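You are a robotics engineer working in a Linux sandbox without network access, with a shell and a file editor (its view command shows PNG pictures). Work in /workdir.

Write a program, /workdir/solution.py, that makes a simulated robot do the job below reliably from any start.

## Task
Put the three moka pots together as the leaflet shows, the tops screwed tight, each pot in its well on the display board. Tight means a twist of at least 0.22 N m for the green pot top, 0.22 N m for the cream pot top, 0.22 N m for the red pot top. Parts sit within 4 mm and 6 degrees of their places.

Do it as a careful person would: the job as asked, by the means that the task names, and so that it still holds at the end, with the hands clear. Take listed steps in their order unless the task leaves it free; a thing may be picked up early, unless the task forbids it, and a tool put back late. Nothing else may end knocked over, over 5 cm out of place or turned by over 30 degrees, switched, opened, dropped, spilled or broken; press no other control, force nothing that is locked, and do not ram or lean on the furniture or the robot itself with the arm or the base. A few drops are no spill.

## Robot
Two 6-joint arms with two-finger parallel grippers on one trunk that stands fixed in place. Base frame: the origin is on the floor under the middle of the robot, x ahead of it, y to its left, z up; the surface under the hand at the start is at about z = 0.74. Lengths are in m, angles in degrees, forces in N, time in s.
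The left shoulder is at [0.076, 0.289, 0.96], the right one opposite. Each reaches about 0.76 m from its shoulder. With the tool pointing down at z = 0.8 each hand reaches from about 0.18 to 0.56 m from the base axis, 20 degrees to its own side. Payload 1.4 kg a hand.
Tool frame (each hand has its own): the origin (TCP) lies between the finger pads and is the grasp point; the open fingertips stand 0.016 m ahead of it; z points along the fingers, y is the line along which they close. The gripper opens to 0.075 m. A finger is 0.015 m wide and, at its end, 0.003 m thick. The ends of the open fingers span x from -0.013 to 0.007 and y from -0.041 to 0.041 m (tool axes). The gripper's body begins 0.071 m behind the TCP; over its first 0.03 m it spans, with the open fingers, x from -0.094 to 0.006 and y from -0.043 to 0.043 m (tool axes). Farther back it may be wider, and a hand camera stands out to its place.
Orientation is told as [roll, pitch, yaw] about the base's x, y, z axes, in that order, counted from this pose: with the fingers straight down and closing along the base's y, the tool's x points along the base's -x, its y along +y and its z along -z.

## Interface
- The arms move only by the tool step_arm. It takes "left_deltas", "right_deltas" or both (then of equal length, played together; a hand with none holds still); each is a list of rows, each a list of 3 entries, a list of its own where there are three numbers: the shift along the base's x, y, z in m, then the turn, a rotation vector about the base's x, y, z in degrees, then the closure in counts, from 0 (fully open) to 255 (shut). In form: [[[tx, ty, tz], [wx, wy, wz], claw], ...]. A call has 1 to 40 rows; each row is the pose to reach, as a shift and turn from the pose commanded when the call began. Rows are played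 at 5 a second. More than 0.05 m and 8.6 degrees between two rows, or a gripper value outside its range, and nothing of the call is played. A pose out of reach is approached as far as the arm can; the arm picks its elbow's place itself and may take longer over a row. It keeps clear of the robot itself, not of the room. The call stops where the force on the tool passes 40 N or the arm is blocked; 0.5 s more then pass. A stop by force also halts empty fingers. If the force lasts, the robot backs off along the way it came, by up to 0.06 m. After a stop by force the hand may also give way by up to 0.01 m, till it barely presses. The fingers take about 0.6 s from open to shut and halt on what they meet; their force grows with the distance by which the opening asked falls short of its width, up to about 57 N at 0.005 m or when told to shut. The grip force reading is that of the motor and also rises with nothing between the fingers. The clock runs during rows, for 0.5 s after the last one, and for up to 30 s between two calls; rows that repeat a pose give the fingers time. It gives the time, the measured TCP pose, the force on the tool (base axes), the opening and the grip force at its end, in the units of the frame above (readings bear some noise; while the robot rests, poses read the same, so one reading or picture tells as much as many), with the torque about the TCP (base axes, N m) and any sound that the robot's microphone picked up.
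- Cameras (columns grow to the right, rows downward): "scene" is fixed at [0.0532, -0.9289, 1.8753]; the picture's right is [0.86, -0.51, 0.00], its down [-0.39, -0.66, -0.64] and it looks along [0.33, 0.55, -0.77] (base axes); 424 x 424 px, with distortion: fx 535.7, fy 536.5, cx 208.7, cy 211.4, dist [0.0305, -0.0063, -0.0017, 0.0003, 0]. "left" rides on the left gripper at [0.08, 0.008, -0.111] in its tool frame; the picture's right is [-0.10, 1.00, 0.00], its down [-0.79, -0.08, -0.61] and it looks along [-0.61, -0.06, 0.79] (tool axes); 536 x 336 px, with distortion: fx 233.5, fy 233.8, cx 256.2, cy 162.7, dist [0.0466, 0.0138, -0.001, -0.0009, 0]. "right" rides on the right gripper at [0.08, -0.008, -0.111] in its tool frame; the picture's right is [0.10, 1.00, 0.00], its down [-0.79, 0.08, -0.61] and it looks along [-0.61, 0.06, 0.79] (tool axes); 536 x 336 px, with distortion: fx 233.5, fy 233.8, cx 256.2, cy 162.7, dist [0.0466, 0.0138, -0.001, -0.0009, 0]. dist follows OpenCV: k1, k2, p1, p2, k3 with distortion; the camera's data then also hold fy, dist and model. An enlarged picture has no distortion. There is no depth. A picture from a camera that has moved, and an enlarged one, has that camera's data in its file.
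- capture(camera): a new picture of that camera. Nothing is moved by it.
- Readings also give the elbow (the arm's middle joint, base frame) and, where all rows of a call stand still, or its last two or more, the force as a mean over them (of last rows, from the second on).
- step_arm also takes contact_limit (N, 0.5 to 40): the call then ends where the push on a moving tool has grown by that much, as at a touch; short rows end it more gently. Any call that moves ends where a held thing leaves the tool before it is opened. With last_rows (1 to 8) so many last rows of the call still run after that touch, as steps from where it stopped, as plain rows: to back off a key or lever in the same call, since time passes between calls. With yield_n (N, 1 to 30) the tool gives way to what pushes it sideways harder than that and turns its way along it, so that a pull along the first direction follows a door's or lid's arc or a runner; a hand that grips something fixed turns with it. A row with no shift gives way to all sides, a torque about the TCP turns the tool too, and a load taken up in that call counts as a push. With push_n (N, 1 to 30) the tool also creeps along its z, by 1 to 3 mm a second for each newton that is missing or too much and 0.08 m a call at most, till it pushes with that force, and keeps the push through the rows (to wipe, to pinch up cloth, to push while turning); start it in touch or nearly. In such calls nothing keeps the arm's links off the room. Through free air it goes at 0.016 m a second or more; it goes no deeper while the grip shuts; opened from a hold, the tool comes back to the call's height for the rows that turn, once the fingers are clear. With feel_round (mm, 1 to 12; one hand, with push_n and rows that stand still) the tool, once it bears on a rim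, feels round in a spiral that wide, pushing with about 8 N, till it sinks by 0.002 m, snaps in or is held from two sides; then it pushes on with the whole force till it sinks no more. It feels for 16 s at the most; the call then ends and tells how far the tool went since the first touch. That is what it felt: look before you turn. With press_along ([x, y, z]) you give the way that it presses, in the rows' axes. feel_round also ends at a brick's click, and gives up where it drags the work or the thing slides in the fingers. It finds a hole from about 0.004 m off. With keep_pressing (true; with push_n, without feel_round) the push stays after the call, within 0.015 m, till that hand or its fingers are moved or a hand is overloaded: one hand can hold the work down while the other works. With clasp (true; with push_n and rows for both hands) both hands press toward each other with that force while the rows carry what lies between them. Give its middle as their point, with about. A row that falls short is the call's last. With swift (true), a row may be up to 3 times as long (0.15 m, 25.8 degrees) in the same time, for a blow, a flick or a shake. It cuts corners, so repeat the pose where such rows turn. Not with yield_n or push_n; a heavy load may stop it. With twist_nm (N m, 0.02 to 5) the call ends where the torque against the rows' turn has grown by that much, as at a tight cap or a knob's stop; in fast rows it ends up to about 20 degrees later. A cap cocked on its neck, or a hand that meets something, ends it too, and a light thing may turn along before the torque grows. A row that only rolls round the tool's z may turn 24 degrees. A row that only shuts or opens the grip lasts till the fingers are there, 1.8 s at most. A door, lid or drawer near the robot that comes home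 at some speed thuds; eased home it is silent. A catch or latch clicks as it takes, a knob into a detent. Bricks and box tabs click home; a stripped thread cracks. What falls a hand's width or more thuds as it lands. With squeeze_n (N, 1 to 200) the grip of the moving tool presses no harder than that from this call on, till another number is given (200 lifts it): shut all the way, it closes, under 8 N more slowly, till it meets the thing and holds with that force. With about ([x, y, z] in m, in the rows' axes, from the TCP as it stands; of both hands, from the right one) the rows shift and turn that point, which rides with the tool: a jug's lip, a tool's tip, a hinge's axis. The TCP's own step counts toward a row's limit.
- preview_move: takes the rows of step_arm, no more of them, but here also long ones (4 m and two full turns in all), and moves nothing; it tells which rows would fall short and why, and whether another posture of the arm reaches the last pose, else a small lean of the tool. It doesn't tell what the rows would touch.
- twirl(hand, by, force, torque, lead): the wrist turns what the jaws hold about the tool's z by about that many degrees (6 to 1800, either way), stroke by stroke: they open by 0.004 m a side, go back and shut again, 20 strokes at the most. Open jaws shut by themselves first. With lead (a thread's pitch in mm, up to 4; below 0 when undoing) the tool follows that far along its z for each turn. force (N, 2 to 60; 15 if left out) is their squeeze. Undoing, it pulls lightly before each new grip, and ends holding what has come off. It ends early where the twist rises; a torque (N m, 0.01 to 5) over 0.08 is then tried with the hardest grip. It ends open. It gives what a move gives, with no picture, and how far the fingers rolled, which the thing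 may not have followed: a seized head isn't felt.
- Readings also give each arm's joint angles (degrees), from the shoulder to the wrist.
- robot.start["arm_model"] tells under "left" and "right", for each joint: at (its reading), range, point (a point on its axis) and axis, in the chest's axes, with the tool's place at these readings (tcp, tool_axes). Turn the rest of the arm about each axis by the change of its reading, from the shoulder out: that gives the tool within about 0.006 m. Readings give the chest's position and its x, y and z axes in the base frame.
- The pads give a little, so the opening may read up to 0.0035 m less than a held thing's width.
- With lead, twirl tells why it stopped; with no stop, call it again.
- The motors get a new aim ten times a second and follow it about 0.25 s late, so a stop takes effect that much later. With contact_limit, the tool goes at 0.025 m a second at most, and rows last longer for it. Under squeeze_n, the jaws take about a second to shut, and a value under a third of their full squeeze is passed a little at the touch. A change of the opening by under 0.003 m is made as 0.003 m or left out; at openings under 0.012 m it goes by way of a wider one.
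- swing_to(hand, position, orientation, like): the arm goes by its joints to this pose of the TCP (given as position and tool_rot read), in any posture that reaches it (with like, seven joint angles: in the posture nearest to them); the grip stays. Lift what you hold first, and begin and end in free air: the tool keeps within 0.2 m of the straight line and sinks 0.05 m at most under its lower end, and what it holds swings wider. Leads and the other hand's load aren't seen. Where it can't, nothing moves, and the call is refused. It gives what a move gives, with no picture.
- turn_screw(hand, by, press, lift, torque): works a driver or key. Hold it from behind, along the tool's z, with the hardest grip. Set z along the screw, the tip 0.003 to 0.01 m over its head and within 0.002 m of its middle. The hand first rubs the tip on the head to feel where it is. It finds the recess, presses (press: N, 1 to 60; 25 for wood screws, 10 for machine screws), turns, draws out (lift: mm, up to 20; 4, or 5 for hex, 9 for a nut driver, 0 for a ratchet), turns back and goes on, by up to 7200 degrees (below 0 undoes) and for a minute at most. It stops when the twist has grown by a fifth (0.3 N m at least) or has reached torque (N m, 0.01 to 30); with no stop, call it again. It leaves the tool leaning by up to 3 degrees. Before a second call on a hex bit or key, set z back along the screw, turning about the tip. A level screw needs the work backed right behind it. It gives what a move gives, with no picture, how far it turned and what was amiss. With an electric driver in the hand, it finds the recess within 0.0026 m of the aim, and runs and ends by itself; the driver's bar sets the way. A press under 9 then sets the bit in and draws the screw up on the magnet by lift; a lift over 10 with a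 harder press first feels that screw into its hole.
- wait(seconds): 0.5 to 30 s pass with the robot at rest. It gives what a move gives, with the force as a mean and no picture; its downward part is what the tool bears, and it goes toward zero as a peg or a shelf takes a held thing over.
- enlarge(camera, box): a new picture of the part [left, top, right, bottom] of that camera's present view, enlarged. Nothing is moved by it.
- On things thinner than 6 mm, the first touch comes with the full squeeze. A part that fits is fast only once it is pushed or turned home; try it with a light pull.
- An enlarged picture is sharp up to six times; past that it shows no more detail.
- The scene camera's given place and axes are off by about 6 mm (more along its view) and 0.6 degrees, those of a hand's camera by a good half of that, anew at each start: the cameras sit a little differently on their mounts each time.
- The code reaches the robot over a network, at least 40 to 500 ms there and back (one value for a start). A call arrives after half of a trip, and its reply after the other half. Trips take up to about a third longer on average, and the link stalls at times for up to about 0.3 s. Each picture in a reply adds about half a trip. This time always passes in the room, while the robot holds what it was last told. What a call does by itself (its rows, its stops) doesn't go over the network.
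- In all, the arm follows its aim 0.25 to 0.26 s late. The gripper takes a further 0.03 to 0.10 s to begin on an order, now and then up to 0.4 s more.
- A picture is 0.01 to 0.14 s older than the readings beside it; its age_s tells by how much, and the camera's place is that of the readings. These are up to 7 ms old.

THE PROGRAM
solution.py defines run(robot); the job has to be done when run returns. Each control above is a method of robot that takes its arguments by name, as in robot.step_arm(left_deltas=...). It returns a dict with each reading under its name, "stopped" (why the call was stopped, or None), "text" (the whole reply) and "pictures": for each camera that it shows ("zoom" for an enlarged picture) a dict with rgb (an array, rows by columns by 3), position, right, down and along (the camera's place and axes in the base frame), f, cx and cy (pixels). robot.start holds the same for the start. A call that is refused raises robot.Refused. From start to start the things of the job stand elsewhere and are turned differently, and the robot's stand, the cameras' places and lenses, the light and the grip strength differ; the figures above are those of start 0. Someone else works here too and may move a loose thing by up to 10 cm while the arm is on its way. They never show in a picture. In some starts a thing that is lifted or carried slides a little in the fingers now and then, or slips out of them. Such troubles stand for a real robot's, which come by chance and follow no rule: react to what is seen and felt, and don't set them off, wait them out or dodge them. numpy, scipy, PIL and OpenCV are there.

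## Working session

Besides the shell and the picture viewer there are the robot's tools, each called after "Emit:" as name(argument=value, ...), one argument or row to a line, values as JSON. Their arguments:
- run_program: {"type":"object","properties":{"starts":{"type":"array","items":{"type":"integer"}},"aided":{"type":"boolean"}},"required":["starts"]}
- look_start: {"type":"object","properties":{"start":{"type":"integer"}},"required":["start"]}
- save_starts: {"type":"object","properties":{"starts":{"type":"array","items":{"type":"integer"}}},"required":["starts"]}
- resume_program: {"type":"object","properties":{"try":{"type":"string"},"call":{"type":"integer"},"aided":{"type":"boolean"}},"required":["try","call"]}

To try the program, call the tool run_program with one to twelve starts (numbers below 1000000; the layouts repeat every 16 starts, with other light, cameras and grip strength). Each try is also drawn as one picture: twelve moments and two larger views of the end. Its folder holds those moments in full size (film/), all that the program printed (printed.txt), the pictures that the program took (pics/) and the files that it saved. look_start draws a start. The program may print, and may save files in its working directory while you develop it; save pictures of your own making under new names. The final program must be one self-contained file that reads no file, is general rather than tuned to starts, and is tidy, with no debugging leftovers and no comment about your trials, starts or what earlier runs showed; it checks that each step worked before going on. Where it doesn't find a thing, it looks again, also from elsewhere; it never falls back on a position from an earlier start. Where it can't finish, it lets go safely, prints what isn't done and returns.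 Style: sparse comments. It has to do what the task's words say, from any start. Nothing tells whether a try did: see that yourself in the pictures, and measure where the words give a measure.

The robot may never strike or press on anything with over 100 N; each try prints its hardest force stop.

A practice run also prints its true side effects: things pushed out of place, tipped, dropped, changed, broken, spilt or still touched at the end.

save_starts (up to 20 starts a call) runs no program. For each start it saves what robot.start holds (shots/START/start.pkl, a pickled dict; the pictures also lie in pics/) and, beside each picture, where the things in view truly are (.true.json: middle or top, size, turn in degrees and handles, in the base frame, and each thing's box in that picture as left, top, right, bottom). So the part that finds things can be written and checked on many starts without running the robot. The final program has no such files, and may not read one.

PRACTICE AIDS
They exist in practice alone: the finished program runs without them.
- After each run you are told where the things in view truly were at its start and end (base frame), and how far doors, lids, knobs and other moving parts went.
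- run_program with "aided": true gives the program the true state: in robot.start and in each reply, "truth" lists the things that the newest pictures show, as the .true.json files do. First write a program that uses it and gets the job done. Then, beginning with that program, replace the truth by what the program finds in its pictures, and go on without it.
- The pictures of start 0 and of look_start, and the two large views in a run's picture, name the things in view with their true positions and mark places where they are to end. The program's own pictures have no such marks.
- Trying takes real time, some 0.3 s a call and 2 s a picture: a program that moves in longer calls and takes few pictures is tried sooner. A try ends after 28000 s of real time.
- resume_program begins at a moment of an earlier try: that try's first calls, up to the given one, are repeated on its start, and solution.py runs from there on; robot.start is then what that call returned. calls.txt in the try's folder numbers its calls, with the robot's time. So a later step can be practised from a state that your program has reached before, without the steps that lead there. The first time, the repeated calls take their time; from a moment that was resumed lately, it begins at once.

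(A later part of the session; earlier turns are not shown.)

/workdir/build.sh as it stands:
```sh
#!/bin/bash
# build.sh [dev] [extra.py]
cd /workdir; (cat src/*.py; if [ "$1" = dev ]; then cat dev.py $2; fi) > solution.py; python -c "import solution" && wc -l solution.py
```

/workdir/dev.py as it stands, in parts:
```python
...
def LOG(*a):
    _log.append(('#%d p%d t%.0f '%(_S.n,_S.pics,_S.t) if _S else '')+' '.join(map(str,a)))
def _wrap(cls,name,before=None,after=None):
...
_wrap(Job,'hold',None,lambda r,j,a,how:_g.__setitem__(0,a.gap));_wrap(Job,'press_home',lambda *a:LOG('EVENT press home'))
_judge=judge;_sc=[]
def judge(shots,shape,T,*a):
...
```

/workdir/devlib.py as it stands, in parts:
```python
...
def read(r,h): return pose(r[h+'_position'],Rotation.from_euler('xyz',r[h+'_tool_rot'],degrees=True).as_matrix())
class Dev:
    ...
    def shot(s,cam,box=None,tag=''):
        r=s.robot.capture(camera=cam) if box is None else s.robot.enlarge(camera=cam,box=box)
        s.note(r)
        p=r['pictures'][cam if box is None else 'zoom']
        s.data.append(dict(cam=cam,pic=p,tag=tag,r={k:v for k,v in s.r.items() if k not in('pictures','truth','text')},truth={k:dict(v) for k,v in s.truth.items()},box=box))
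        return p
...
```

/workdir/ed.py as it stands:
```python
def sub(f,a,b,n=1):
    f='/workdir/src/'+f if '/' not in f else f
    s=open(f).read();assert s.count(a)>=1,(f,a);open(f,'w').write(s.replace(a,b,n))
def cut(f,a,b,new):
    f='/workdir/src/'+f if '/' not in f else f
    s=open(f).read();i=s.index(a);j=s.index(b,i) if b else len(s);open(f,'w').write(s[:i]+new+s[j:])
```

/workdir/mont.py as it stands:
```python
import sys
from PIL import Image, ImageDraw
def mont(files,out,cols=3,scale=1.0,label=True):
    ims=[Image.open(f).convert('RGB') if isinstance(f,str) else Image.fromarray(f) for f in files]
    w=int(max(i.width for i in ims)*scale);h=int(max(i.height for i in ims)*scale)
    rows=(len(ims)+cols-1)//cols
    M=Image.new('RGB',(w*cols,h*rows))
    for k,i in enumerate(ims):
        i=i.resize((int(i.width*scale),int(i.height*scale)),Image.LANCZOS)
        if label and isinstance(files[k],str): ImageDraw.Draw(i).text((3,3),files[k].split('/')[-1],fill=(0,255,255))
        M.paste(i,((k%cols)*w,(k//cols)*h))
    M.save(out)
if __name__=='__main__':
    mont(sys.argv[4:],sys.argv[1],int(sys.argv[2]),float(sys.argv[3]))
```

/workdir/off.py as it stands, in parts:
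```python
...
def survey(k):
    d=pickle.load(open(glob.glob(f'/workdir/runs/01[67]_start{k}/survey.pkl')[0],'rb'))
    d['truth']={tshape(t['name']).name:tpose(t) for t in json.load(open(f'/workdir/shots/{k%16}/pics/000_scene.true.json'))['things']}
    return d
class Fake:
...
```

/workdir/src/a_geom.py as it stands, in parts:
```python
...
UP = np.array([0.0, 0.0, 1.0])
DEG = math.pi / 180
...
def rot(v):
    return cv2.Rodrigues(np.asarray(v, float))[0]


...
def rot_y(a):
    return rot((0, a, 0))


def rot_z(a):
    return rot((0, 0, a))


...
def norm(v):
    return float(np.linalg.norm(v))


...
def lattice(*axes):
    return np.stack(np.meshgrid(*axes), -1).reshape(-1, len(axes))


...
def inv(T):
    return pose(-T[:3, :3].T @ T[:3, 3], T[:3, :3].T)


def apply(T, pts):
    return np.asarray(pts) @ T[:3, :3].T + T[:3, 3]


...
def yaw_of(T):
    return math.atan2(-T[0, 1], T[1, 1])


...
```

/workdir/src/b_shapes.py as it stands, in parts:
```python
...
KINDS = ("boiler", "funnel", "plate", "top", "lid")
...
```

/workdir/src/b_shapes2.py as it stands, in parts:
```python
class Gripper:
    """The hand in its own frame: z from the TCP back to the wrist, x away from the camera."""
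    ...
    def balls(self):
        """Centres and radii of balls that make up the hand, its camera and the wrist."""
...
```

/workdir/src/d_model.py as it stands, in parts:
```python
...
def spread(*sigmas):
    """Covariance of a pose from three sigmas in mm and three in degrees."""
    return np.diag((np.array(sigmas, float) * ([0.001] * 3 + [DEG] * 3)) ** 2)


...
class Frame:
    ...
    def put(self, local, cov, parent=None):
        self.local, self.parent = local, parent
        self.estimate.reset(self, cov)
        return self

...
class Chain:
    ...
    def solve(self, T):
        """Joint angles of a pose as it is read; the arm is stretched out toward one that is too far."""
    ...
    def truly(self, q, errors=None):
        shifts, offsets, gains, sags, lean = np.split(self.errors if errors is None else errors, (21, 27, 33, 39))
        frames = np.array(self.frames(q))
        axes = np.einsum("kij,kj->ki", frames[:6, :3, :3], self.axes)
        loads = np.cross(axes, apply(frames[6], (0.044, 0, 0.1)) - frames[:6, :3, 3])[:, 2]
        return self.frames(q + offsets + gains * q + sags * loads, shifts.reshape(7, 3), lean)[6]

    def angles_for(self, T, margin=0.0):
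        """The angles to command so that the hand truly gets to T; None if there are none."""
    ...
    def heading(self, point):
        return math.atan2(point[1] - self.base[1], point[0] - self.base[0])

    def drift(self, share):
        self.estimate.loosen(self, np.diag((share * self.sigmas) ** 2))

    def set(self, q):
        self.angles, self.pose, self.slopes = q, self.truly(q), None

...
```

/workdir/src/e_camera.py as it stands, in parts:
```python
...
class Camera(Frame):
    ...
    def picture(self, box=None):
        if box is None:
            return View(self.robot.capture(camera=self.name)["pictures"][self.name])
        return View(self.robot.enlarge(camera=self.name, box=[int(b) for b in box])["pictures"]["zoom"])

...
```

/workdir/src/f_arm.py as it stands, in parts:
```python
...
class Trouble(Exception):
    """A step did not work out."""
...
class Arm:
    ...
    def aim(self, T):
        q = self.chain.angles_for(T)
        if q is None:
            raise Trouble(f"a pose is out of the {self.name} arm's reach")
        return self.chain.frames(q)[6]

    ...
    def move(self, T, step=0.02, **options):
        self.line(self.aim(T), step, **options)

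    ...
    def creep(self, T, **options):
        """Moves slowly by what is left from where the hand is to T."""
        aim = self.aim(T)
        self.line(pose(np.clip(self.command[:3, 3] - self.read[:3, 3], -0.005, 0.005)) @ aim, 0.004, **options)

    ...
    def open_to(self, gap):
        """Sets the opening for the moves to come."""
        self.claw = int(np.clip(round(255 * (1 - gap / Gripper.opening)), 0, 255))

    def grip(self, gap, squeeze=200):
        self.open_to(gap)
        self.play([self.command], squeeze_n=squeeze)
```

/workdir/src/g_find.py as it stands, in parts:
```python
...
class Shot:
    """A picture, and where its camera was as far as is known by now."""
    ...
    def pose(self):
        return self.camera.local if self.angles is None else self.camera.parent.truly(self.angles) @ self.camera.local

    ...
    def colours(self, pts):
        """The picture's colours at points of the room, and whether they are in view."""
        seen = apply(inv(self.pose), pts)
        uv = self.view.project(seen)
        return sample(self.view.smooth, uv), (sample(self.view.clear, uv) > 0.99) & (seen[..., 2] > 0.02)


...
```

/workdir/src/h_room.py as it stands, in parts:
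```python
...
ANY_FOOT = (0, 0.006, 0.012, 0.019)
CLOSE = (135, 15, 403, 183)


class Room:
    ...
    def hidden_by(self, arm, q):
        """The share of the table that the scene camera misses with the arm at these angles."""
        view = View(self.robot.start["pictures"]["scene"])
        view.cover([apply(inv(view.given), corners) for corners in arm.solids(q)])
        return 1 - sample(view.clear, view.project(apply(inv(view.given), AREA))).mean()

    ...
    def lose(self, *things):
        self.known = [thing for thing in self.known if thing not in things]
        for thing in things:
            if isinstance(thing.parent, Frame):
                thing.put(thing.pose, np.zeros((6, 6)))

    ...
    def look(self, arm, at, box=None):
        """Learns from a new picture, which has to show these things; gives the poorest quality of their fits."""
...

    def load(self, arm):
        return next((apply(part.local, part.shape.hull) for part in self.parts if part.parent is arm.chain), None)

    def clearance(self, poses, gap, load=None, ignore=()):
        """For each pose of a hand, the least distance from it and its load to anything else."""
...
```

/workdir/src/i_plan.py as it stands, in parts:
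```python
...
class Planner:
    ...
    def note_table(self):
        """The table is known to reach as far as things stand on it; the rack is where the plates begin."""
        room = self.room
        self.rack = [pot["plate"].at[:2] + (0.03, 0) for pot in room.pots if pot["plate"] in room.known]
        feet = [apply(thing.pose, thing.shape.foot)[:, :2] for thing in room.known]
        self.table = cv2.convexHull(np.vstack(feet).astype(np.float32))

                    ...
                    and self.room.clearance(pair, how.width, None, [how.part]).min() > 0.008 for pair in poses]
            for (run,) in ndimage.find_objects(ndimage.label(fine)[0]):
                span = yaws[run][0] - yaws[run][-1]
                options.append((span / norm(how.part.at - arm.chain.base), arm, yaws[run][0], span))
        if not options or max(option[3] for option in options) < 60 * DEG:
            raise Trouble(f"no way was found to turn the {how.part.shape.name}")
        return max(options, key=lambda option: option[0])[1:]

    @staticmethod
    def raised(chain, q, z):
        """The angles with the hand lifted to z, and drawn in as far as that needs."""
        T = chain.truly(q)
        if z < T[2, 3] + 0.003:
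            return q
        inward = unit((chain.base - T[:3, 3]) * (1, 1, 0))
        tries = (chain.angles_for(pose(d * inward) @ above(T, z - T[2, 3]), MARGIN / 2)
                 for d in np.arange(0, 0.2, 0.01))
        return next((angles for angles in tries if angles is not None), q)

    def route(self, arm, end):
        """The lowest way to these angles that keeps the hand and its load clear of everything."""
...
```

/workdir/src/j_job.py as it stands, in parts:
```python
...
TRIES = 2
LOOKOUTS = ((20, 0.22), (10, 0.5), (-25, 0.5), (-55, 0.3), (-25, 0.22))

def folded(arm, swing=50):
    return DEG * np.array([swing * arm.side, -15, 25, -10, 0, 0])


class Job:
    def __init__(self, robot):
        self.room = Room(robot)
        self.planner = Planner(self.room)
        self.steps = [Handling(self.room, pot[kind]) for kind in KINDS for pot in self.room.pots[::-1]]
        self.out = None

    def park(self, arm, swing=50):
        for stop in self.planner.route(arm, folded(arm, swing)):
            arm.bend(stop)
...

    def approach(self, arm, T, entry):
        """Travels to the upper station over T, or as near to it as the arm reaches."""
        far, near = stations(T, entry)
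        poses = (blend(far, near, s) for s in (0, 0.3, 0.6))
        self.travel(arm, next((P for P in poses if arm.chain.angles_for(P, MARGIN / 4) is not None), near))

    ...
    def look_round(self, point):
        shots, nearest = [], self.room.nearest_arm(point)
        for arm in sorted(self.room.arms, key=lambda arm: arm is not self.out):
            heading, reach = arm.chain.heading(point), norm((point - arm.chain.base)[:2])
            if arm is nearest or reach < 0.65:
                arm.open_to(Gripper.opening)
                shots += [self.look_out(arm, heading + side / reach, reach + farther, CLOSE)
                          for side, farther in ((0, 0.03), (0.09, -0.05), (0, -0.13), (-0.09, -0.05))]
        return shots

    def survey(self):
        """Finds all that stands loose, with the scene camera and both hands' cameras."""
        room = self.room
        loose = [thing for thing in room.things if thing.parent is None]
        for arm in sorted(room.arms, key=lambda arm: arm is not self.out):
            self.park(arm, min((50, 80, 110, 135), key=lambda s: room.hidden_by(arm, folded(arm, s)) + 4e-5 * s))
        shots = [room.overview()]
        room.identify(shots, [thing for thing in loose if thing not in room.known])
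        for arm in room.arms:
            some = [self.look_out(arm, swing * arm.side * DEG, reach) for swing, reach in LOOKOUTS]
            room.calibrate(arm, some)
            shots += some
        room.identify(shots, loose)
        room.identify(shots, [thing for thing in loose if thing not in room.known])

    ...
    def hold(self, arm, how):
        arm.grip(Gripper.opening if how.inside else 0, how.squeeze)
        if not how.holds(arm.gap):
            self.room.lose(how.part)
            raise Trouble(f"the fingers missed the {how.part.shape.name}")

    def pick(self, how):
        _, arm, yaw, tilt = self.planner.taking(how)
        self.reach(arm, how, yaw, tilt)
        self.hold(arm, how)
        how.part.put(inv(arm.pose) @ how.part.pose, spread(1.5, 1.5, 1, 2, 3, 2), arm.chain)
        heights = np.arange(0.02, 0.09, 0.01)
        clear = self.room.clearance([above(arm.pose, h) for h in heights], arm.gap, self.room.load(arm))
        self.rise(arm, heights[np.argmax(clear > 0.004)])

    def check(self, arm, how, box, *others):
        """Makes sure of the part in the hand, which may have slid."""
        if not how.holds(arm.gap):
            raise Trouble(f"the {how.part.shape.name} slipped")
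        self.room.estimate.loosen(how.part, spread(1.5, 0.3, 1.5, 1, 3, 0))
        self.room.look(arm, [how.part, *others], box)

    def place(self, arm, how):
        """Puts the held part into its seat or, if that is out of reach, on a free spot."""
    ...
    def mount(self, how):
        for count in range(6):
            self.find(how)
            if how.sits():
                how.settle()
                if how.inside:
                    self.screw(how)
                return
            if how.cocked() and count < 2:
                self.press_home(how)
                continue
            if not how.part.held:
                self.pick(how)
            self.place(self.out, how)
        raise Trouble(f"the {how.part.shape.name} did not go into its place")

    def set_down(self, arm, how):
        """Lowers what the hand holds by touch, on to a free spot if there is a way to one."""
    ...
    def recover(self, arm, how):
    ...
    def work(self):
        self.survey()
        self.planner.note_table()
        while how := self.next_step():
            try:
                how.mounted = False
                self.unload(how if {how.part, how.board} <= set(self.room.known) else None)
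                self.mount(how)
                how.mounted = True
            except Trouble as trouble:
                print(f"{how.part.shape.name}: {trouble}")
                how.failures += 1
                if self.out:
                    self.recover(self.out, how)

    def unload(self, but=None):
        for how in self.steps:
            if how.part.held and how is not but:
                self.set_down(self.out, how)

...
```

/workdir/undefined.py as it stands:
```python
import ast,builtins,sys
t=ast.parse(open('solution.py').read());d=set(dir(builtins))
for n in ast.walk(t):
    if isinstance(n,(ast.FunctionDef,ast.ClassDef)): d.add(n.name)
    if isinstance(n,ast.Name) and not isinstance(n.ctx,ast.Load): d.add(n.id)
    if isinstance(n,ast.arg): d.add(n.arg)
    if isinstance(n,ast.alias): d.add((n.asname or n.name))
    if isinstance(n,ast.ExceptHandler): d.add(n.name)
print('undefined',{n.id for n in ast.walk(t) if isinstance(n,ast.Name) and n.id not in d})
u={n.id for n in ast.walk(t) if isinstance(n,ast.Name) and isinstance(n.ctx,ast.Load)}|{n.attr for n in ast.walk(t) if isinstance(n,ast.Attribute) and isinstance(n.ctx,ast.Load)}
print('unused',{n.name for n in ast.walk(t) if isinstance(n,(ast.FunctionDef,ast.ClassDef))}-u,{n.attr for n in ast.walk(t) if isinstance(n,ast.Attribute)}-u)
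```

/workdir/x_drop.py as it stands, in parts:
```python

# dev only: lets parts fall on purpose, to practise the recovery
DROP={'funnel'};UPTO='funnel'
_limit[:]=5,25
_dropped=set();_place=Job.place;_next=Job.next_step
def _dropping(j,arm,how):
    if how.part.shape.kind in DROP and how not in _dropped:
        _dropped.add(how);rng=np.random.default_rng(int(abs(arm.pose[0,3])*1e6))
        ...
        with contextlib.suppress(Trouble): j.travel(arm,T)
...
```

View /workdir/tmp/a.png

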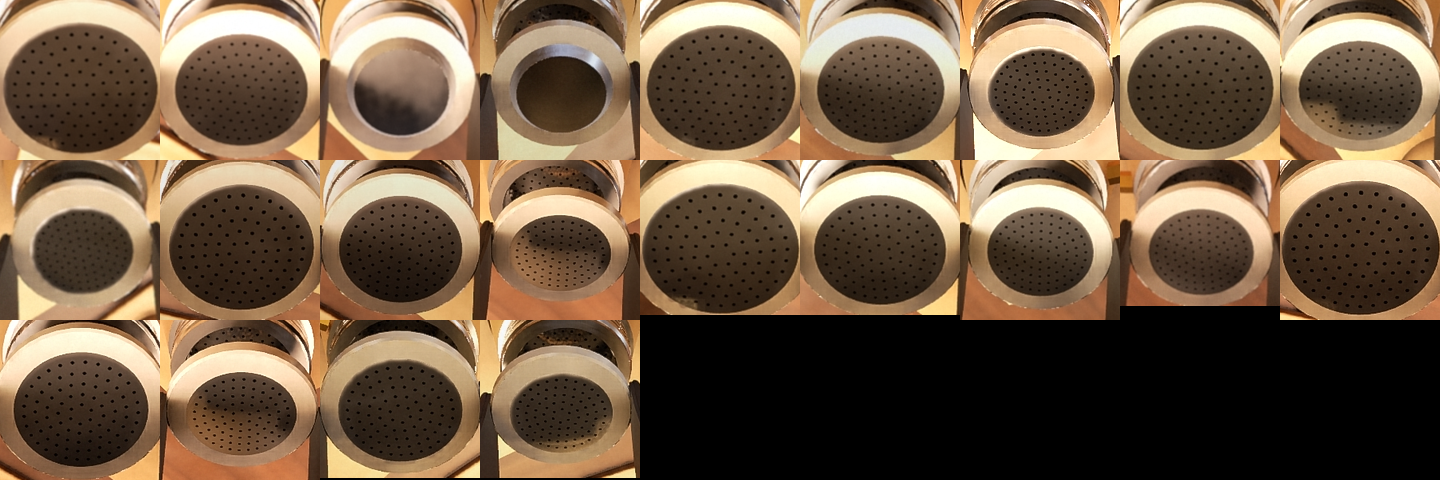

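```bash
cd /workdir && cat > t39.py <<'EOF'
from off import *
d=survey(16);job=Job(Fake(d['start']));room=job.room
for x,z in((.28,.95),(.3,1.),(.33,.95),(.33,1.),(.36,.98),(.3,1.05),(.4,.95)):
  for arm in room.arms[:1]:
    for roll in (-180,-135,-90,-45,0,45,90,135):
        T=pose((x,0,z),rot((-arm.side*math.pi/2,0,0))@rot_z(roll*DEG))
        qs=[arm.chain.angles_for(T@pose(b*UP)) for b in (.015,.08)]
        if all(q is not None for q in qs):
            c,r=Gripper(.05).balls();print(x,z,roll,*[np.round(q/DEG) for q in qs],'low %.3f'%(apply(T,c)[:,2]-r[:,0]).min(),'cl %.3f'%room.clearance([T@pose(.08*UP),T],.06).min())
EOF
python t39.py
```

```text
0.28 0.95 -135 [ -32.   10.   74. -175.  -58.  -45.] [ -16.    6.   81. -177.  -74.  -45.] low 0.862 cl 0.054
0.28 0.95 -90 [ -28.   10.   68. -168.  -62.   -0.] [ -14.    6.   73. -169.  -76.   -0.] low 0.836 cl 0.076
0.28 0.95 -45 [ -25.   18.   62. -170.  -65.   45.] [ -12.   15.   67. -172.  -78.   45.] low 0.862 cl 0.042
0.3 1.0 -180 [ -31.    4.   72. -166.  -59.  -90.] [ -15.   -1.   78. -166.  -75.  -90.] low 0.950 cl 0.056
0.3 1.0 -135 [ -30.   -4.   67. -153.  -60.  -45.] [ -14.  -10.   72. -152.  -76.  -45.] low 0.912 cl 0.096
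0.3 1.0 -90 [ -26.   -1.   60. -149.  -64.   -0.] [ -13.   -6.   65. -149.  -77.   -0.] low 0.886 cl 0.100
0.3 1.0 -45 [ -24.    8.   55. -153.  -66.   45.] [ -11.    4.   59. -153.  -79.   45.] low 0.912 cl 0.062
0.3 1.0 0 [ -23.   17.   54. -161.  -67.   90.] [ -11.   14.   58. -163.  -79.   90.] low 0.950 cl 0.084
0.33 0.95 -135 [ -26.   16.   64. -171.  -64.  -45.] [ -13.   13.   70. -173.  -77.  -45.] low 0.862 cl 0.082
0.33 0.95 -90 [ -24.   17.   57. -164.  -66.   -0.] [ -11.   14.   62. -166.  -79.   -0.] low 0.836 cl 0.096
0.33 0.95 -45 [ -22.   24.   51. -165.  -68.   45.] [ -10.   22.   55. -167.  -80.   45.] low 0.862 cl 0.092
0.33 0.95 0 [ -21.   33.   48. -171.  -69.   90.] [ -10.   31.   52. -173.  -80.   90.] low 0.900 cl 0.066
0.33 1.0 -180 [ -28.    9.   66. -165.  -62.  -90.] [ -13.    5.   71. -166.  -77.  -90.] low 0.950 cl 0.080
0.33 1.0 -135 [ -26.    2.   61. -154.  -64.  -45.] [ -13.   -3.   66. -154.  -77.  -45.] low 0.912 cl 0.104
0.33 1.0 -90 [ -24.    5.   54. -149.  -66.   -0.] [ -11.    1.   58. -149.  -79.   -0.] low 0.886 cl 0.126
0.33 1.0 -45 [ -22.   13.   48. -151.  -68.   45.] [ -10.   10.   52. -152.  -80.   45.] low 0.912 cl 0.092
0.33 1.0 0 [ -21.   21.   47. -158.  -69.   90.] [ -10.   19.   51. -160.  -80.   90.] low 0.950 cl 0.084
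0.36 0.98 -180 [ -25.   19.   61. -170.  -65.  -90.] [ -12.   16.   66. -172.  -78.  -90.] low 0.930 cl 0.110
0.36 0.98 -135 [ -24.   12.   57. -159.  -66.  -45.] [ -11.    9.   61. -160.  -79.  -45.] low 0.892 cl 0.112
0.36 0.98 -90 [ -22.   14.   49. -153.  -68.   -0.] [ -10.   11.   53. -154.  -80.   -0.] low 0.866 cl 0.126
0.36 0.98 -45 [ -20.   22.   43. -154.  -70.   45.] [  -9.   19.   47. -156.  -81.   45.] low 0.892 cl 0.122
0.36 0.98 0 [ -19.   29.   41. -160.  -71.   90.] [  -9.   27.   45. -162.  -81.   90.] low 0.930 cl 0.096
0.3 1.05 -180 [ -31.  -11.   67. -146.  -59.  -90.] [ -15.  -19.   72. -143.  -75.  -90.] low 1.000 cl 0.102
0.3 1.05 -135 [ -30.  -15.   61. -136.  -60.  -45.] [ -14.  -22.   65. -133.  -76.  -45.] low 0.962 cl 0.115
0.3 1.05 -90 [ -26.  -10.   53. -134.  -64.    0.] [ -13.  -15.   58. -132.  -77.   -0.] low 0.936 cl 0.124
0.3 1.05 -45 [ -24.   -1.   50. -138.  -66.   45.] [ -11.   -6.   54. -138.  -79.   45.] low 0.962 cl 0.072
0.3 1.05 0 [ -23.    6.   50. -147.  -67.   90.] [ -11.    3.   55. -147.  -79.   90.] low 1.000 cl 0.105
0.4 0.95 -180 [ -22.   31.   52. -173.  -68.  -90.] [ -10.   29.   57. -176.  -80.  -90.] low 0.900 cl 0.150
0.4 0.95 -135 [ -21.   25.   49. -164.  -69.  -45.] [ -10.   23.   53. -166.  -80.  -45.] low 0.862 cl 0.122
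0.4 0.95 -90 [ -19.   26.   41. -157.  -71.   -0.] [  -9.   24.   45. -159.  -81.   -0.] low 0.836 cl 0.096
0.4 0.95 -45 [ -18.   33.   34. -157.  -72.   45.] [  -8.   31.   38. -158.  -82.   45.] low 0.862 cl 0.122
0.4 0.95 0 [ -17.   40.   30. -161.  -73.   90.] [  -8.   39.   34. -163.  -82.   90.] low 0.900 cl 0.136
```

```bash
cd /workdir && cat > tmp/e.py <<'EOF'
from ed import *
J='src/j_job.py'
sub(J,'''class Job:
''','''def held_out(arm):
    return DEG * np.array([-22 * arm.side, 5, 52, -147, -78 * arm.side, -45 * arm.side])


class Job:
''')
s=open(J).read();a=s.index("        self.out = None\n\n    def park");b=s.index("    def approach")
s=s[:a]+'''        self.worker, self.other = self.room.arms
        self.parked = set()

    def bend(self, arm, angles):
        self.parked.discard(arm)
        for stop in self.planner.route(arm, angles):
            arm.bend(stop)

    def park(self, arm):
        if arm not in self.parked:
            self.bend(arm, folded(arm))
            self.parked.add(arm)

    def travel(self, arm, T):
        self.park(self.worker if arm is self.other else self.other)
        if arm is self.other:
            self.worker, self.other = arm, self.worker
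        arm.chain.drift(0.03)
        self.bend(arm, arm.chain.solve(arm.aim(T)))

'''+s[b:]
open(J,'w').write(s)
sub(J,"for arm in sorted(self.room.arms, key=lambda arm: arm is not self.out):","for arm in (self.worker, self.other):")
sub(J,'''        for arm in sorted(room.arms, key=lambda arm: arm is not self.out):
            self.park(arm, min((50, 80, 110, 135), key=lambda s: room.hidden_by(arm, folded(arm, s)) + 4e-5 * s))
''','''        for arm in (self.worker, self.other):
            swing = min((50, 80, 110, 135), key=lambda s: room.hidden_by(arm, folded(arm, s)) + 4e-5 * s)
            self.bend(arm, folded(arm, swing))
            self.parked.add(arm)
''')
sub(J,"spread(1.5, 1.5, 1, 2, 3, 2), arm.chain)","IN_HAND, arm.chain)")
sub(J,"LOOKOUTS =","IN_HAND = spread(1.5, 1.5, 1, 2, 3, 2)\nLOOKOUTS =")
sub(J,'''    def check(self, arm, how, box, *others):''','''    def turn_over(self, how):
        """Holds a plate out to the other hand, which takes it from the other side."""
        part, giver, taker = how.part, self.worker, self.other

        def grasp(back):
            across = rot_z(yaw_of(inv(part.local)) + taker.side * math.pi / 2)
            return part.pose @ pose((part.shape.height - how.depth + Gripper.tip + back) * UP, across)

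        self.bend(giver, held_out(giver))
        self.check(giver, how, CLOSE)
        in_hand, part.local = part.local, part.local @ pose(0.009 * UP, rot_y(math.pi))
        try:
            taker.open_to(how.free)
            taker.chain.drift(0.1)
            self.bend(taker, taker.chain.solve(taker.aim(grasp(0.06))))
            for back in (0.025, 0):
                self.room.look(taker, [part], CLOSE)
                taker.creep(grasp(back + 0.006))
                taker.creep(grasp(back))
            self.hold(taker, how)
            self.worker, self.other, in_hand = taker, giver, inv(taker.pose) @ part.pose
        finally:
            part.put(in_hand, IN_HAND, self.worker.chain)
            self.other.grip(how.free)
            taker.move(taker.pose @ pose(0.06 * UP), 0.008)

    def check(self, arm, how, box, *others):''')
sub(J,'''            self.place(self.out, how)
''','''            if how.part.shape.kind == "plate" and not self.room.shows_holes(self.worker, how.part):
                self.turn_over(how)
            else:
                self.place(self.worker, how)
''')
sub(J,'''                if self.out:
                    self.recover(self.out, how)''','''                if self.worker not in self.parked:
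                    self.recover(self.worker, how)''')
sub(J,"self.set_down(self.out, how)","self.set_down(self.worker, how)")
sub(J,'''        if self.out:
            self.park(self.out)
''','''        self.park(self.worker)
        self.park(self.other)
''')
sub('src/h_room.py','CLOSE = (135, 15, 403, 183)\n','CLOSE = (135, 15, 403, 183)\nCLOSER = (201, 108, 335, 192)\n')
sub('src/h_room.py','''    def load(self, arm):''','''    @staticmethod
    def shows_holes(arm, plate):
        return holes(Shot(arm.camera.picture(CLOSER), arm.camera), plate) > 0.2

    def load(self, arm):''')
open('src/g_find.py','a').write('''

def holes(shot, plate):
    """The contrast of small dark spots in a plate's middle; its underside has none."""
    face = lattice(*[np.linspace(-0.007, 0.007, 100)] * 2, plate.shape.height).reshape(100, 100, 3)
    tone = ndimage.gaussian_filter(shot.colours(apply(plate.pose, face))[0].mean(2), 1.5)
    return np.percentile(ndimage.black_tophat(np.log(tone + 10), 15), 98)
''')
sub('dev.py',"_judge=judge;","""_wrap(Job,'turn_over',lambda *a:LOG('EVENT turn over'));_holes=holes
def holes(*a):
    h=_holes(*a);LOG('  holes %.2f'%h);return h
_judge=judge;""")
EOF
PYTHONPATH=. python tmp/e.py; grep -n "self.out\|\.out\b" src/*.py dev.py x_drop.py; cat > t39.py <<'EOF'
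from off import *
d=survey(16);job=Job(Fake(d['start']));room=job.room
def balls(arm,q):
    c,r=Gripper(.065).balls();return apply(arm.chain.truly(q),c),r[:,0]
def dist(a,qa,b,qb):
    (c,r),(e,s)=balls(a,qa),balls(b,qb);return (np.linalg.norm(c[:,None]-e,axis=2)-r[:,None]-s).min()
for giver,taker in (room.arms,room.arms[::-1]):
  qg=held_out(giver);G=giver.chain.truly(qg);print(G[:3,3],room.clearance([G],.05))
  for sg in (1,-1):
    for tilt in (0,-15,15,30):
        local=pose((0,0,-.016),rot_y(tilt*DEG)@rot_z(1))@pose(-.002*UP)@pose(0.009*UP,rot_y(math.pi))
        qs=[taker.chain.angles_for(G@local@pose((.018+b)*UP,rot_z(yaw_of(inv(local))+sg*taker.side*math.pi/2))) for b in (0,.06)]
        if any(q is None for q in qs): print(sg,tilt,'no');continue
        print(sg,tilt,*[np.round(q/DEG) for q in qs],'%.3f'%dist(giver,qg,taker,qs[0]),'way %.3f %.3f'%(min(dist(giver,qg,taker,q) for q in np.linspace(folded(taker),qs[1],30)),min(dist(giver,q,taker,qs[1]) for q in np.linspace(folded(giver),qg,30))),room.clearance([taker.chain.truly(q) for q in np.linspace(folded(taker),qs[1],30)],.06).min())
EOF
python t39.py
```

```text
[0.34 0.02 1.02] [0.13]
1 0 no
1 -15 no
1 15 no
1 30 no
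-1 0 [  24.    6.   51. -147.   56.  -45.] [  13.   -0.   58. -147.   67.  -45.] 0.035 way 0.064 0.069 0.024894604051206994
-1 -15 [  28.   -7.   50. -119.   40.  -35.] [  19.  -19.   55. -110.   49.  -32.] 0.031 way 0.063 0.068 0.02086318638833359
-1 15 no
-1 30 no
[ 0.34 -0.02  1.02] [0.13]
1 0 no
1 -15 no
1 15 no
1 30 no
-1 0 [ -24.    6.   51. -147.  -56.   45.] [ -13.   -0.   58. -147.  -67.   45.] 0.035 way 0.064 0.069 0.024894604051207022
-1 -15 [ -28.   -7.   50. -119.  -40.   35.] [ -19.  -19.   55. -110.  -49.   32.] 0.031 way 0.063 0.068 0.020863186388333368
-1 15 no
-1 30 noTraceback (most recent call last):
  File "/workdir/tmp/e.py", line 99, in <module>
    sub('dev.py',"_judge=judge;","""_wrap(Job,'turn_over',lambda *a:LOG('EVENT turn over'));_holes=holes
    ~~~^^^^^^^^^^^^^^^^^^^^^^^^^^^^^^^^^^^^^^^^^^^^^^^^^^^^^^^^^^^^^^^^^^^^^^^^^^^^^^^^^^^^^^^^^^^^^^^^^
    def holes(*a):
    ^^^^^^^^^^^^^^
        h=_holes(*a);LOG('  holes %.2f'%h);return h
        ^^^^^^^^^^^^^^^^^^^^^^^^^^^^^^^^^^^^^^^^^^^
    _judge=judge;""")
    ^^^^^^^^^^^^^^^^^
  File "/workdir/ed.py", line 3, in sub
    s=open(f).read();assert s.count(a)>=1,(f,a);open(f,'w').write(s.replace(a,b,n))
      ~~~~^^^
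FileNotFoundError: [Errno 2] No such file or directory: '/workdir/src/dev.py'
```

```bash
cd /workdir && cat ed.py && python - <<'EOF'
s=open('dev.py').read()
s=s.replace("_judge=judge;","""_wrap(Job,'turn_over',lambda *a:LOG('EVENT turn over'));_holes=holes
def holes(*a):
    h=_holes(*a);LOG('  holes %.2f'%h);return h
_judge=judge;""");open('dev.py','w').write(s)
EOF
cat > t39.py <<'EOF'
from off import *
d=survey(16);job=Job(Fake(d['start']));room=job.room
def balls(arm,q):
    c,r=Gripper(.065).balls();return apply(arm.chain.truly(q),c),r[:,0]
def dist(a,qa,b,qb):
    (c,r),(e,s)=balls(a,qa),balls(b,qb);return (np.linalg.norm(c[:,None]-e,axis=2)-r[:,None]-s).min()
giver,taker=room.arms
for q in ([-22,-3,50,-137,-80,90],[-30,-8,62,-144,-72,-90],[-27,-8,62,-144,-78,-90]):
  qg=np.array(q)*DEG;G=giver.chain.truly(qg);print(q,G[:3,3],room.clearance([G],.05))
  for sg in (1,-1):
    for tilt in (0,-15,15,30):
        local=pose((0,0,-.016),rot_y(tilt*DEG)@rot_z(1))@pose(-.002*UP)@pose(0.009*UP,rot_y(math.pi))
        qs=[taker.chain.angles_for(G@local@pose((.018+b)*UP,rot_z(yaw_of(inv(local))+sg*taker.side*math.pi/2))) for b in (0,.06)]
        if any(q is None for q in qs): continue
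        print(sg,tilt,*[np.round(q/DEG) for q in qs],'%.3f'%dist(giver,qg,taker,qs[0]),'way %.3f %.3f %.3f'%(min(dist(giver,qg,taker,q) for q in np.linspace(folded(taker),qs[1],30)),min(dist(giver,q,taker,qs[1]) for q in np.linspace(folded(giver),qg,30)),room.clearance([taker.chain.truly(q) for q in np.linspace(folded(taker),qs[1],30)],.06).min()))
EOF
python t39.py
```

```text
def sub(f,a,b,n=1):
    f='/workdir/src/'+f if '/' not in f else f
    s=open(f).read();assert s.count(a)>=1,(f,a);open(f,'w').write(s.replace(a,b,n))
def cut(f,a,b,new):
    f='/workdir/src/'+f if '/' not in f else f
    s=open(f).read();i=s.index(a);j=s.index(b,i) if b else len(s);open(f,'w').write(s[:i]+new+s[j:])
[-22, -3, 50, -137, -80, 90] [0.25 0.04 1.09] [0.11]
1 0 [  44.  -28.   57. -118.   34.   -0.] [  33.  -43.   62. -109.   45.   -0.] 0.035 way 0.064 0.069 0.013
1 -15 [  36.  -19.   52. -122.   57.    0.] [  23.  -27.   56. -119.   70.   -0.] 0.031 way 0.068 0.064 0.019
1 15 [  56.  -33.   59. -116.    7.    0.] [  54.  -52.   64. -102.    9.    0.] 0.037 way 0.056 0.068 0.008
1 30 [  70.  -31.   58. -117.  -22.    0.] [  78.  -48.   64. -105.  -30.    0.] 0.037 way 0.042 0.067 0.010
[-30, -8, 62, -144, -72, -90] [0.28 0.   1.06] [0.12]
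-1 0 [  32.  -24.   61. -127.   46.   -0.] [  18.  -36.   66. -120.   60.    0.] 0.035 way 0.066 0.069 0.016
-1 -15 [  43.  -32.   65. -122.   20.   -0.] [  34.  -52.   70. -108.   29.   -0.] 0.031 way 0.060 0.068 0.007
-1 15 [  26.  -14.   54. -131.   67.   -0.] [  12.  -18.   57. -129.   81.   -0.] 0.037 way 0.068 0.066 0.023
[-27, -8, 62, -144, -78, -90] [0.28 0.01 1.06] [0.12]
-1 0 [  37.  -25.   61. -126.   38.    0.] [  24.  -39.   67. -118.   51.    0.] 0.035 way 0.065 0.069 0.014
-1 -15 [  48.  -31.   64. -123.   12.    0.] [  43.  -52.   70. -108.   17.    0.] 0.031 way 0.058 0.068 0.007
-1 15 [  29.  -15.   56. -130.   61.    0.] [  16.  -22.   60. -128.   74.    0.] 0.037 way 0.068 0.066 0.020
```

```bash
cd /workdir && sed -i 's/^for q in .*/for q in ([-20,10,42,-142,-80,90],):/' t39.py && python t39.py && sed -i 's/\[-22 \* arm.side, 5, 52, -147, -78 \* arm.side, -45 \* arm.side\]/[-20 * arm.side, 10, 42, -142, -80 * arm.side, 90 * arm.side]/' src/j_job.py && cat > x_flip.py <<'EOF'

# dev only: passes plates between the hands
def _work(j):
    j.survey();j.planner.note_table()
    for how in [h for h in j.steps if h.part.shape.kind=='plate'][::2]:
        try:
            j.pick(how);j.room.shows_holes(j.worker,how.part)
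            for _ in range(2):
                j.turn_over(how);j.room.shows_holes(j.worker,how.part)
                j.travel(j.worker,pose((.38,0,.95),rot_z(j.worker.chain.heading((.38,0)))));j.check(j.worker,how,CLOSE);j.room.shows_holes(j.worker,how.part)
        except Trouble as t: print(t);j.recover(j.worker,how)
        j.unload()
Job.work=_work;_verdict=lambda:''
EOF
./build.sh dev x_flip.py && python undefined.py
```

```text
[-20, 10, 42, -142, -80, 90] [0.31 0.03 1.06] [0.15]
1 0 [  33.  -15.   54. -129.   47.   -0.] [  21.  -25.   60. -125.   59.   -0.] 0.035 way 0.067 0.069 0.018
1 -15 [  28.   -6.   47. -131.   67.   -0.] [  16.  -10.   50. -130.   79.   -0.] 0.031 way 0.068 0.067 0.025
1 15 [  42.  -23.   59. -126.   23.   -0.] [  34.  -39.   66. -117.   31.   -0.] 0.037 way 0.061 0.068 0.014
1 30 [  54.  -25.   60. -125.   -4.   -0.] [  55.  -44.   67. -113.   -5.   -0.] 0.037 way 0.051 0.067 0.010
2023 solution.py
undefined set()
unused {'__getattr__'} {'told'}
```

Emit:
run_program(
  starts=[149,146,141],
  aided=true,
)

```text
start 149: the program ran to its end; ended at 91 s after 47 calls; force stops 0; side effects: none; picture: runs/037_start149/film.png
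truly, at the start (base frame, m): beech display board middle [0.335, -0.11, 0.749], turned -85.0 degrees; small boiler middle [0.465, 0.115, 0.766], turned -94.0 degrees; small coffee funnel middle [0.562, -0.204, 0.762], turned -66.0 degrees; small filter plate middle [0.461, -0.04, 0.762], turned -90.0 degrees; green pot lid middle [0.283, -0.395, 0.754], turned -14.0 degrees; medium boiler middle [0.306, 0.158, 0.77], turned -88.0 degrees; medium coffee funnel middle [0.562, -0.096, 0.766], turned -107.0 degrees; medium filter plate middle [0.461, -0.12, 0.762], turned -90.0 degrees; cream pot lid middle [0.301, 0.278, 0.754], turned -52.0 degrees; large boiler middle [0.432, 0.234, 0.774], turned 164.0 degrees; large coffee funnel middle [0.575, 0.161, 0.77], turned 96.0 degrees; large filter plate middle [0.461, -0.2, 0.762], turned -90.0 degrees; red pot lid middle [0.574, 0.328, 0.754], turned 96.0 degrees; green pot top middle [0.535, -0.319, 0.773], turned -51.0 degrees; cream pot top middle [0.401, -0.441, 0.777], turned 65.0 degrees; red pot top middle [0.547, -0.458, 0.781], turned -94.0 degrees
truly, at the end (base frame, m): beech display board middle [0.335, -0.11, 0.749], turned -85.0 degrees; small boiler middle [0.465, 0.115, 0.766], turned -94.0 degrees; small coffee funnel middle [0.562, -0.204, 0.762], turned -66.0 degrees; small filter plate middle [0.461, -0.04, 0.762], turned -90.0 degrees; green pot lid middle [0.283, -0.395, 0.754], turned -14.0 degrees; medium boiler middle [0.306, 0.158, 0.77], turned -88.0 degrees; medium coffee funnel middle [0.562, -0.096, 0.766], turned -107.0 degrees; medium filter plate middle [0.461, -0.12, 0.762], turned -90.0 degrees; cream pot lid middle [0.301, 0.278, 0.754], turned -52.0 degrees; large boiler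 middle [0.432, 0.234, 0.774], turned 164.0 degrees; large coffee funnel middle [0.575, 0.161, 0.77], turned 96.0 degrees; large filter plate middle [0.461, -0.2, 0.762], turned -90.0 degrees; red pot lid middle [0.574, 0.328, 0.754], turned 96.0 degrees; green pot top middle [0.535, -0.319, 0.773], turned -51.0 degrees; cream pot top middle [0.401, -0.441, 0.777], turned 65.0 degrees; red pot top middle [0.547, -0.458, 0.781], turned -94.0 degrees
no way was found to take the large plate
no way was found to take the small plate
not done: large boiler, medium boiler, small boiler, large funnel, medium funnel, small funnel, large plate, medium plate, small plate, red top, cream top, green top, red lid, cream lid, green lid

start 146: the program ran to its end; ended at 88 s after 41 calls; force stops 0; side effects: none; picture: runs/037_start146/film.png
truly, at the start (base frame, m): beech display board middle [0.275, -0.024, 0.749], turned -97.0 degrees; small boiler middle [0.52, 0.265, 0.766], turned -147.0 degrees; small coffee funnel middle [0.532, -0.128, 0.762], turned -98.0 degrees; small filter plate middle [0.411, 0.06, 0.762], turned -90.0 degrees; green pot lid middle [0.323, -0.436, 0.754], turned 123.0 degrees; medium boiler middle [0.241, 0.288, 0.77], turned 76.0 degrees; medium coffee funnel middle [0.519, 0.06, 0.766], turned -94.0 degrees; medium filter plate middle [0.411, -0.02, 0.762], turned -90.0 degrees; cream pot lid middle [0.22, 0.428, 0.754], turned 100.0 degrees; large boiler middle [0.372, 0.302, 0.774], turned -81.0 degrees; large coffee funnel middle [0.485, -0.02, 0.776], turned -90.0 degrees; large filter plate middle [0.411, -0.1, 0.762], turned -90.0 degrees; red pot lid middle [0.354, 0.427, 0.754], turned -122.0 degrees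; green pot top middle [0.435, -0.24, 0.773], turned -4.0 degrees; cream pot top middle [0.264, -0.3, 0.777], turned 34.0 degrees; red pot top middle [0.526, -0.374, 0.781], turned -99.0 degrees
truly, at the end (base frame, m): beech display board middle [0.275, -0.024, 0.749], turned -97.0 degrees; small boiler middle [0.52, 0.265, 0.766], turned -147.0 degrees; small coffee funnel middle [0.532, -0.128, 0.762], turned -98.0 degrees; small filter plate middle [0.411, 0.06, 0.762], turned -90.0 degrees; green pot lid middle [0.323, -0.436, 0.754], turned 123.0 degrees; medium boiler middle [0.241, 0.288, 0.77], turned 76.0 degrees; medium coffee funnel middle [0.519, 0.06, 0.766], turned -94.0 degrees; medium filter plate middle [0.411, -0.02, 0.762], turned -90.0 degrees; cream pot lid middle [0.22, 0.428, 0.754], turned 100.0 degrees; large boiler middle [0.372, 0.302, 0.774], turned -81.0 degrees; large coffee funnel middle [0.485, -0.02, 0.776], turned -90.0 degrees; large filter plate middle [0.411, -0.1, 0.762], turned -90.0 degrees; red pot lid middle [0.354, 0.427, 0.754], turned -122.0 degrees; green pot top middle [0.435, -0.24, 0.773], turned -4.0 degrees; cream pot top middle [0.264, -0.3, 0.777], turned 34.0 degrees; red pot top middle [0.526, -0.374, 0.781], turned -99.0 degrees
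no way was found to take the large plate
no way was found to take the small plate
not done: large boiler, medium boiler, small boiler, large funnel, medium funnel, small funnel, large plate, medium plate, small plate, red top, cream top, green top, red lid, cream lid, green lid

start 141: the program ran to its end; ended at 88 s after 41 calls; force stops 0; side effects: none; picture: runs/037_start141/film.png
truly, at the start (base frame, m): beech display board middle [0.304, -0.13, 0.749], turned -92.0 degrees; small boiler middle [0.555, 0.16, 0.766], turned 80.0 degrees; small coffee funnel middle [0.516, -0.172, 0.768], turned -95.0 degrees; small filter plate middle [0.455, -0.007, 0.762], turned -95.0 degrees; green pot lid middle [0.309, -0.518, 0.754], turned -84.0 degrees; medium boiler middle [0.302, 0.351, 0.77], turned 175.0 degrees; medium coffee funnel middle [0.568, -0.015, 0.766], turned 95.0 degrees; medium filter plate middle [0.448, -0.087, 0.762], turned -95.0 degrees; cream pot lid middle [0.3, 0.158, 0.754], turned 82.0 degrees; large boiler middle [0.43, 0.16, 0.774], turned 80.0 degrees; large coffee funnel middle [0.522, -0.093, 0.776], turned -95.0 degrees; large filter plate middle [0.442, -0.167, 0.762], turned -95.0 degrees; red pot lid middle [0.46, 0.355, 0.754], turned 143.0 degrees; green pot top middle [0.509, -0.321, 0.773], turned 10.0 degrees; cream pot top middle [0.291, -0.391, 0.777], turned 7.0 degrees; red pot top middle [0.558, -0.452, 0.781], turned -26.0 degrees
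truly, at the end (base frame, m): beech display board middle [0.304, -0.13, 0.749], turned -92.0 degrees; small boiler middle [0.555, 0.16, 0.766], turned 80.0 degrees; small coffee funnel middle [0.516, -0.172, 0.768], turned -95.0 degrees; small filter plate middle [0.455, -0.007, 0.762], turned -95.0 degrees; green pot lid middle [0.309, -0.518, 0.754], turned -84.0 degrees; medium boiler middle [0.302, 0.351, 0.77], turned 175.0 degrees; medium coffee funnel middle [0.568, -0.015, 0.766], turned 95.0 degrees; medium filter plate middle [0.448, -0.087, 0.762], turned -95.0 degrees; cream pot lid middle [0.3, 0.158, 0.754], turned 82.0 degrees; large boiler middle [0.43, 0.16, 0.774], turned 80.0 degrees; large coffee funnel middle [0.522, -0.093, 0.776], turned -95.0 degrees; large filter plate middle [0.442, -0.167, 0.762], turned -95.0 degrees; red pot lid middle [0.46, 0.355, 0.754], turned 143.0 degrees; green pot top middle [0.509, -0.321, 0.773], turned 10.0 degrees; cream pot top middle [0.291, -0.391, 0.777], turned 7.0 degrees; red pot top middle [0.558, -0.452, 0.781], turned -26.0 degrees
no way was found to take the large plate
no way was found to take the small plate
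not done: large boiler, medium boiler, small boiler, large funnel, medium funnel, small funnel, large plate, medium plate, small plate, red top, cream top, green top, red lid, cream lid, green lid
```

```bash
cd /workdir && cat > x_flip.py <<'EOF'

# dev only: lays plates upside down on purpose
UPTO='plate';_flipped=set();_place=Job.place;_next=Job.next_step
def _flipping(j,arm,how):
    if how.part.shape.kind=='plate' and how not in _flipped:
        _flipped.add(how);j.turn_over(how);j.unload();j.room.lose(how.part)
        raise Trouble('laid upside down on purpose')
    return _place(j,arm,how)
Job.place=_flipping
def _nx(j):
    how=_next(j)
    return how if how and KINDS.index(how.part.shape.kind)<=KINDS.index(UPTO) else None
Job.next_step=_nx
EOF
./build.sh dev x_flip.py && python undefined.py
```

```text
2023 solution.py
undefined set()
unused {'__getattr__'} {'told'}
```

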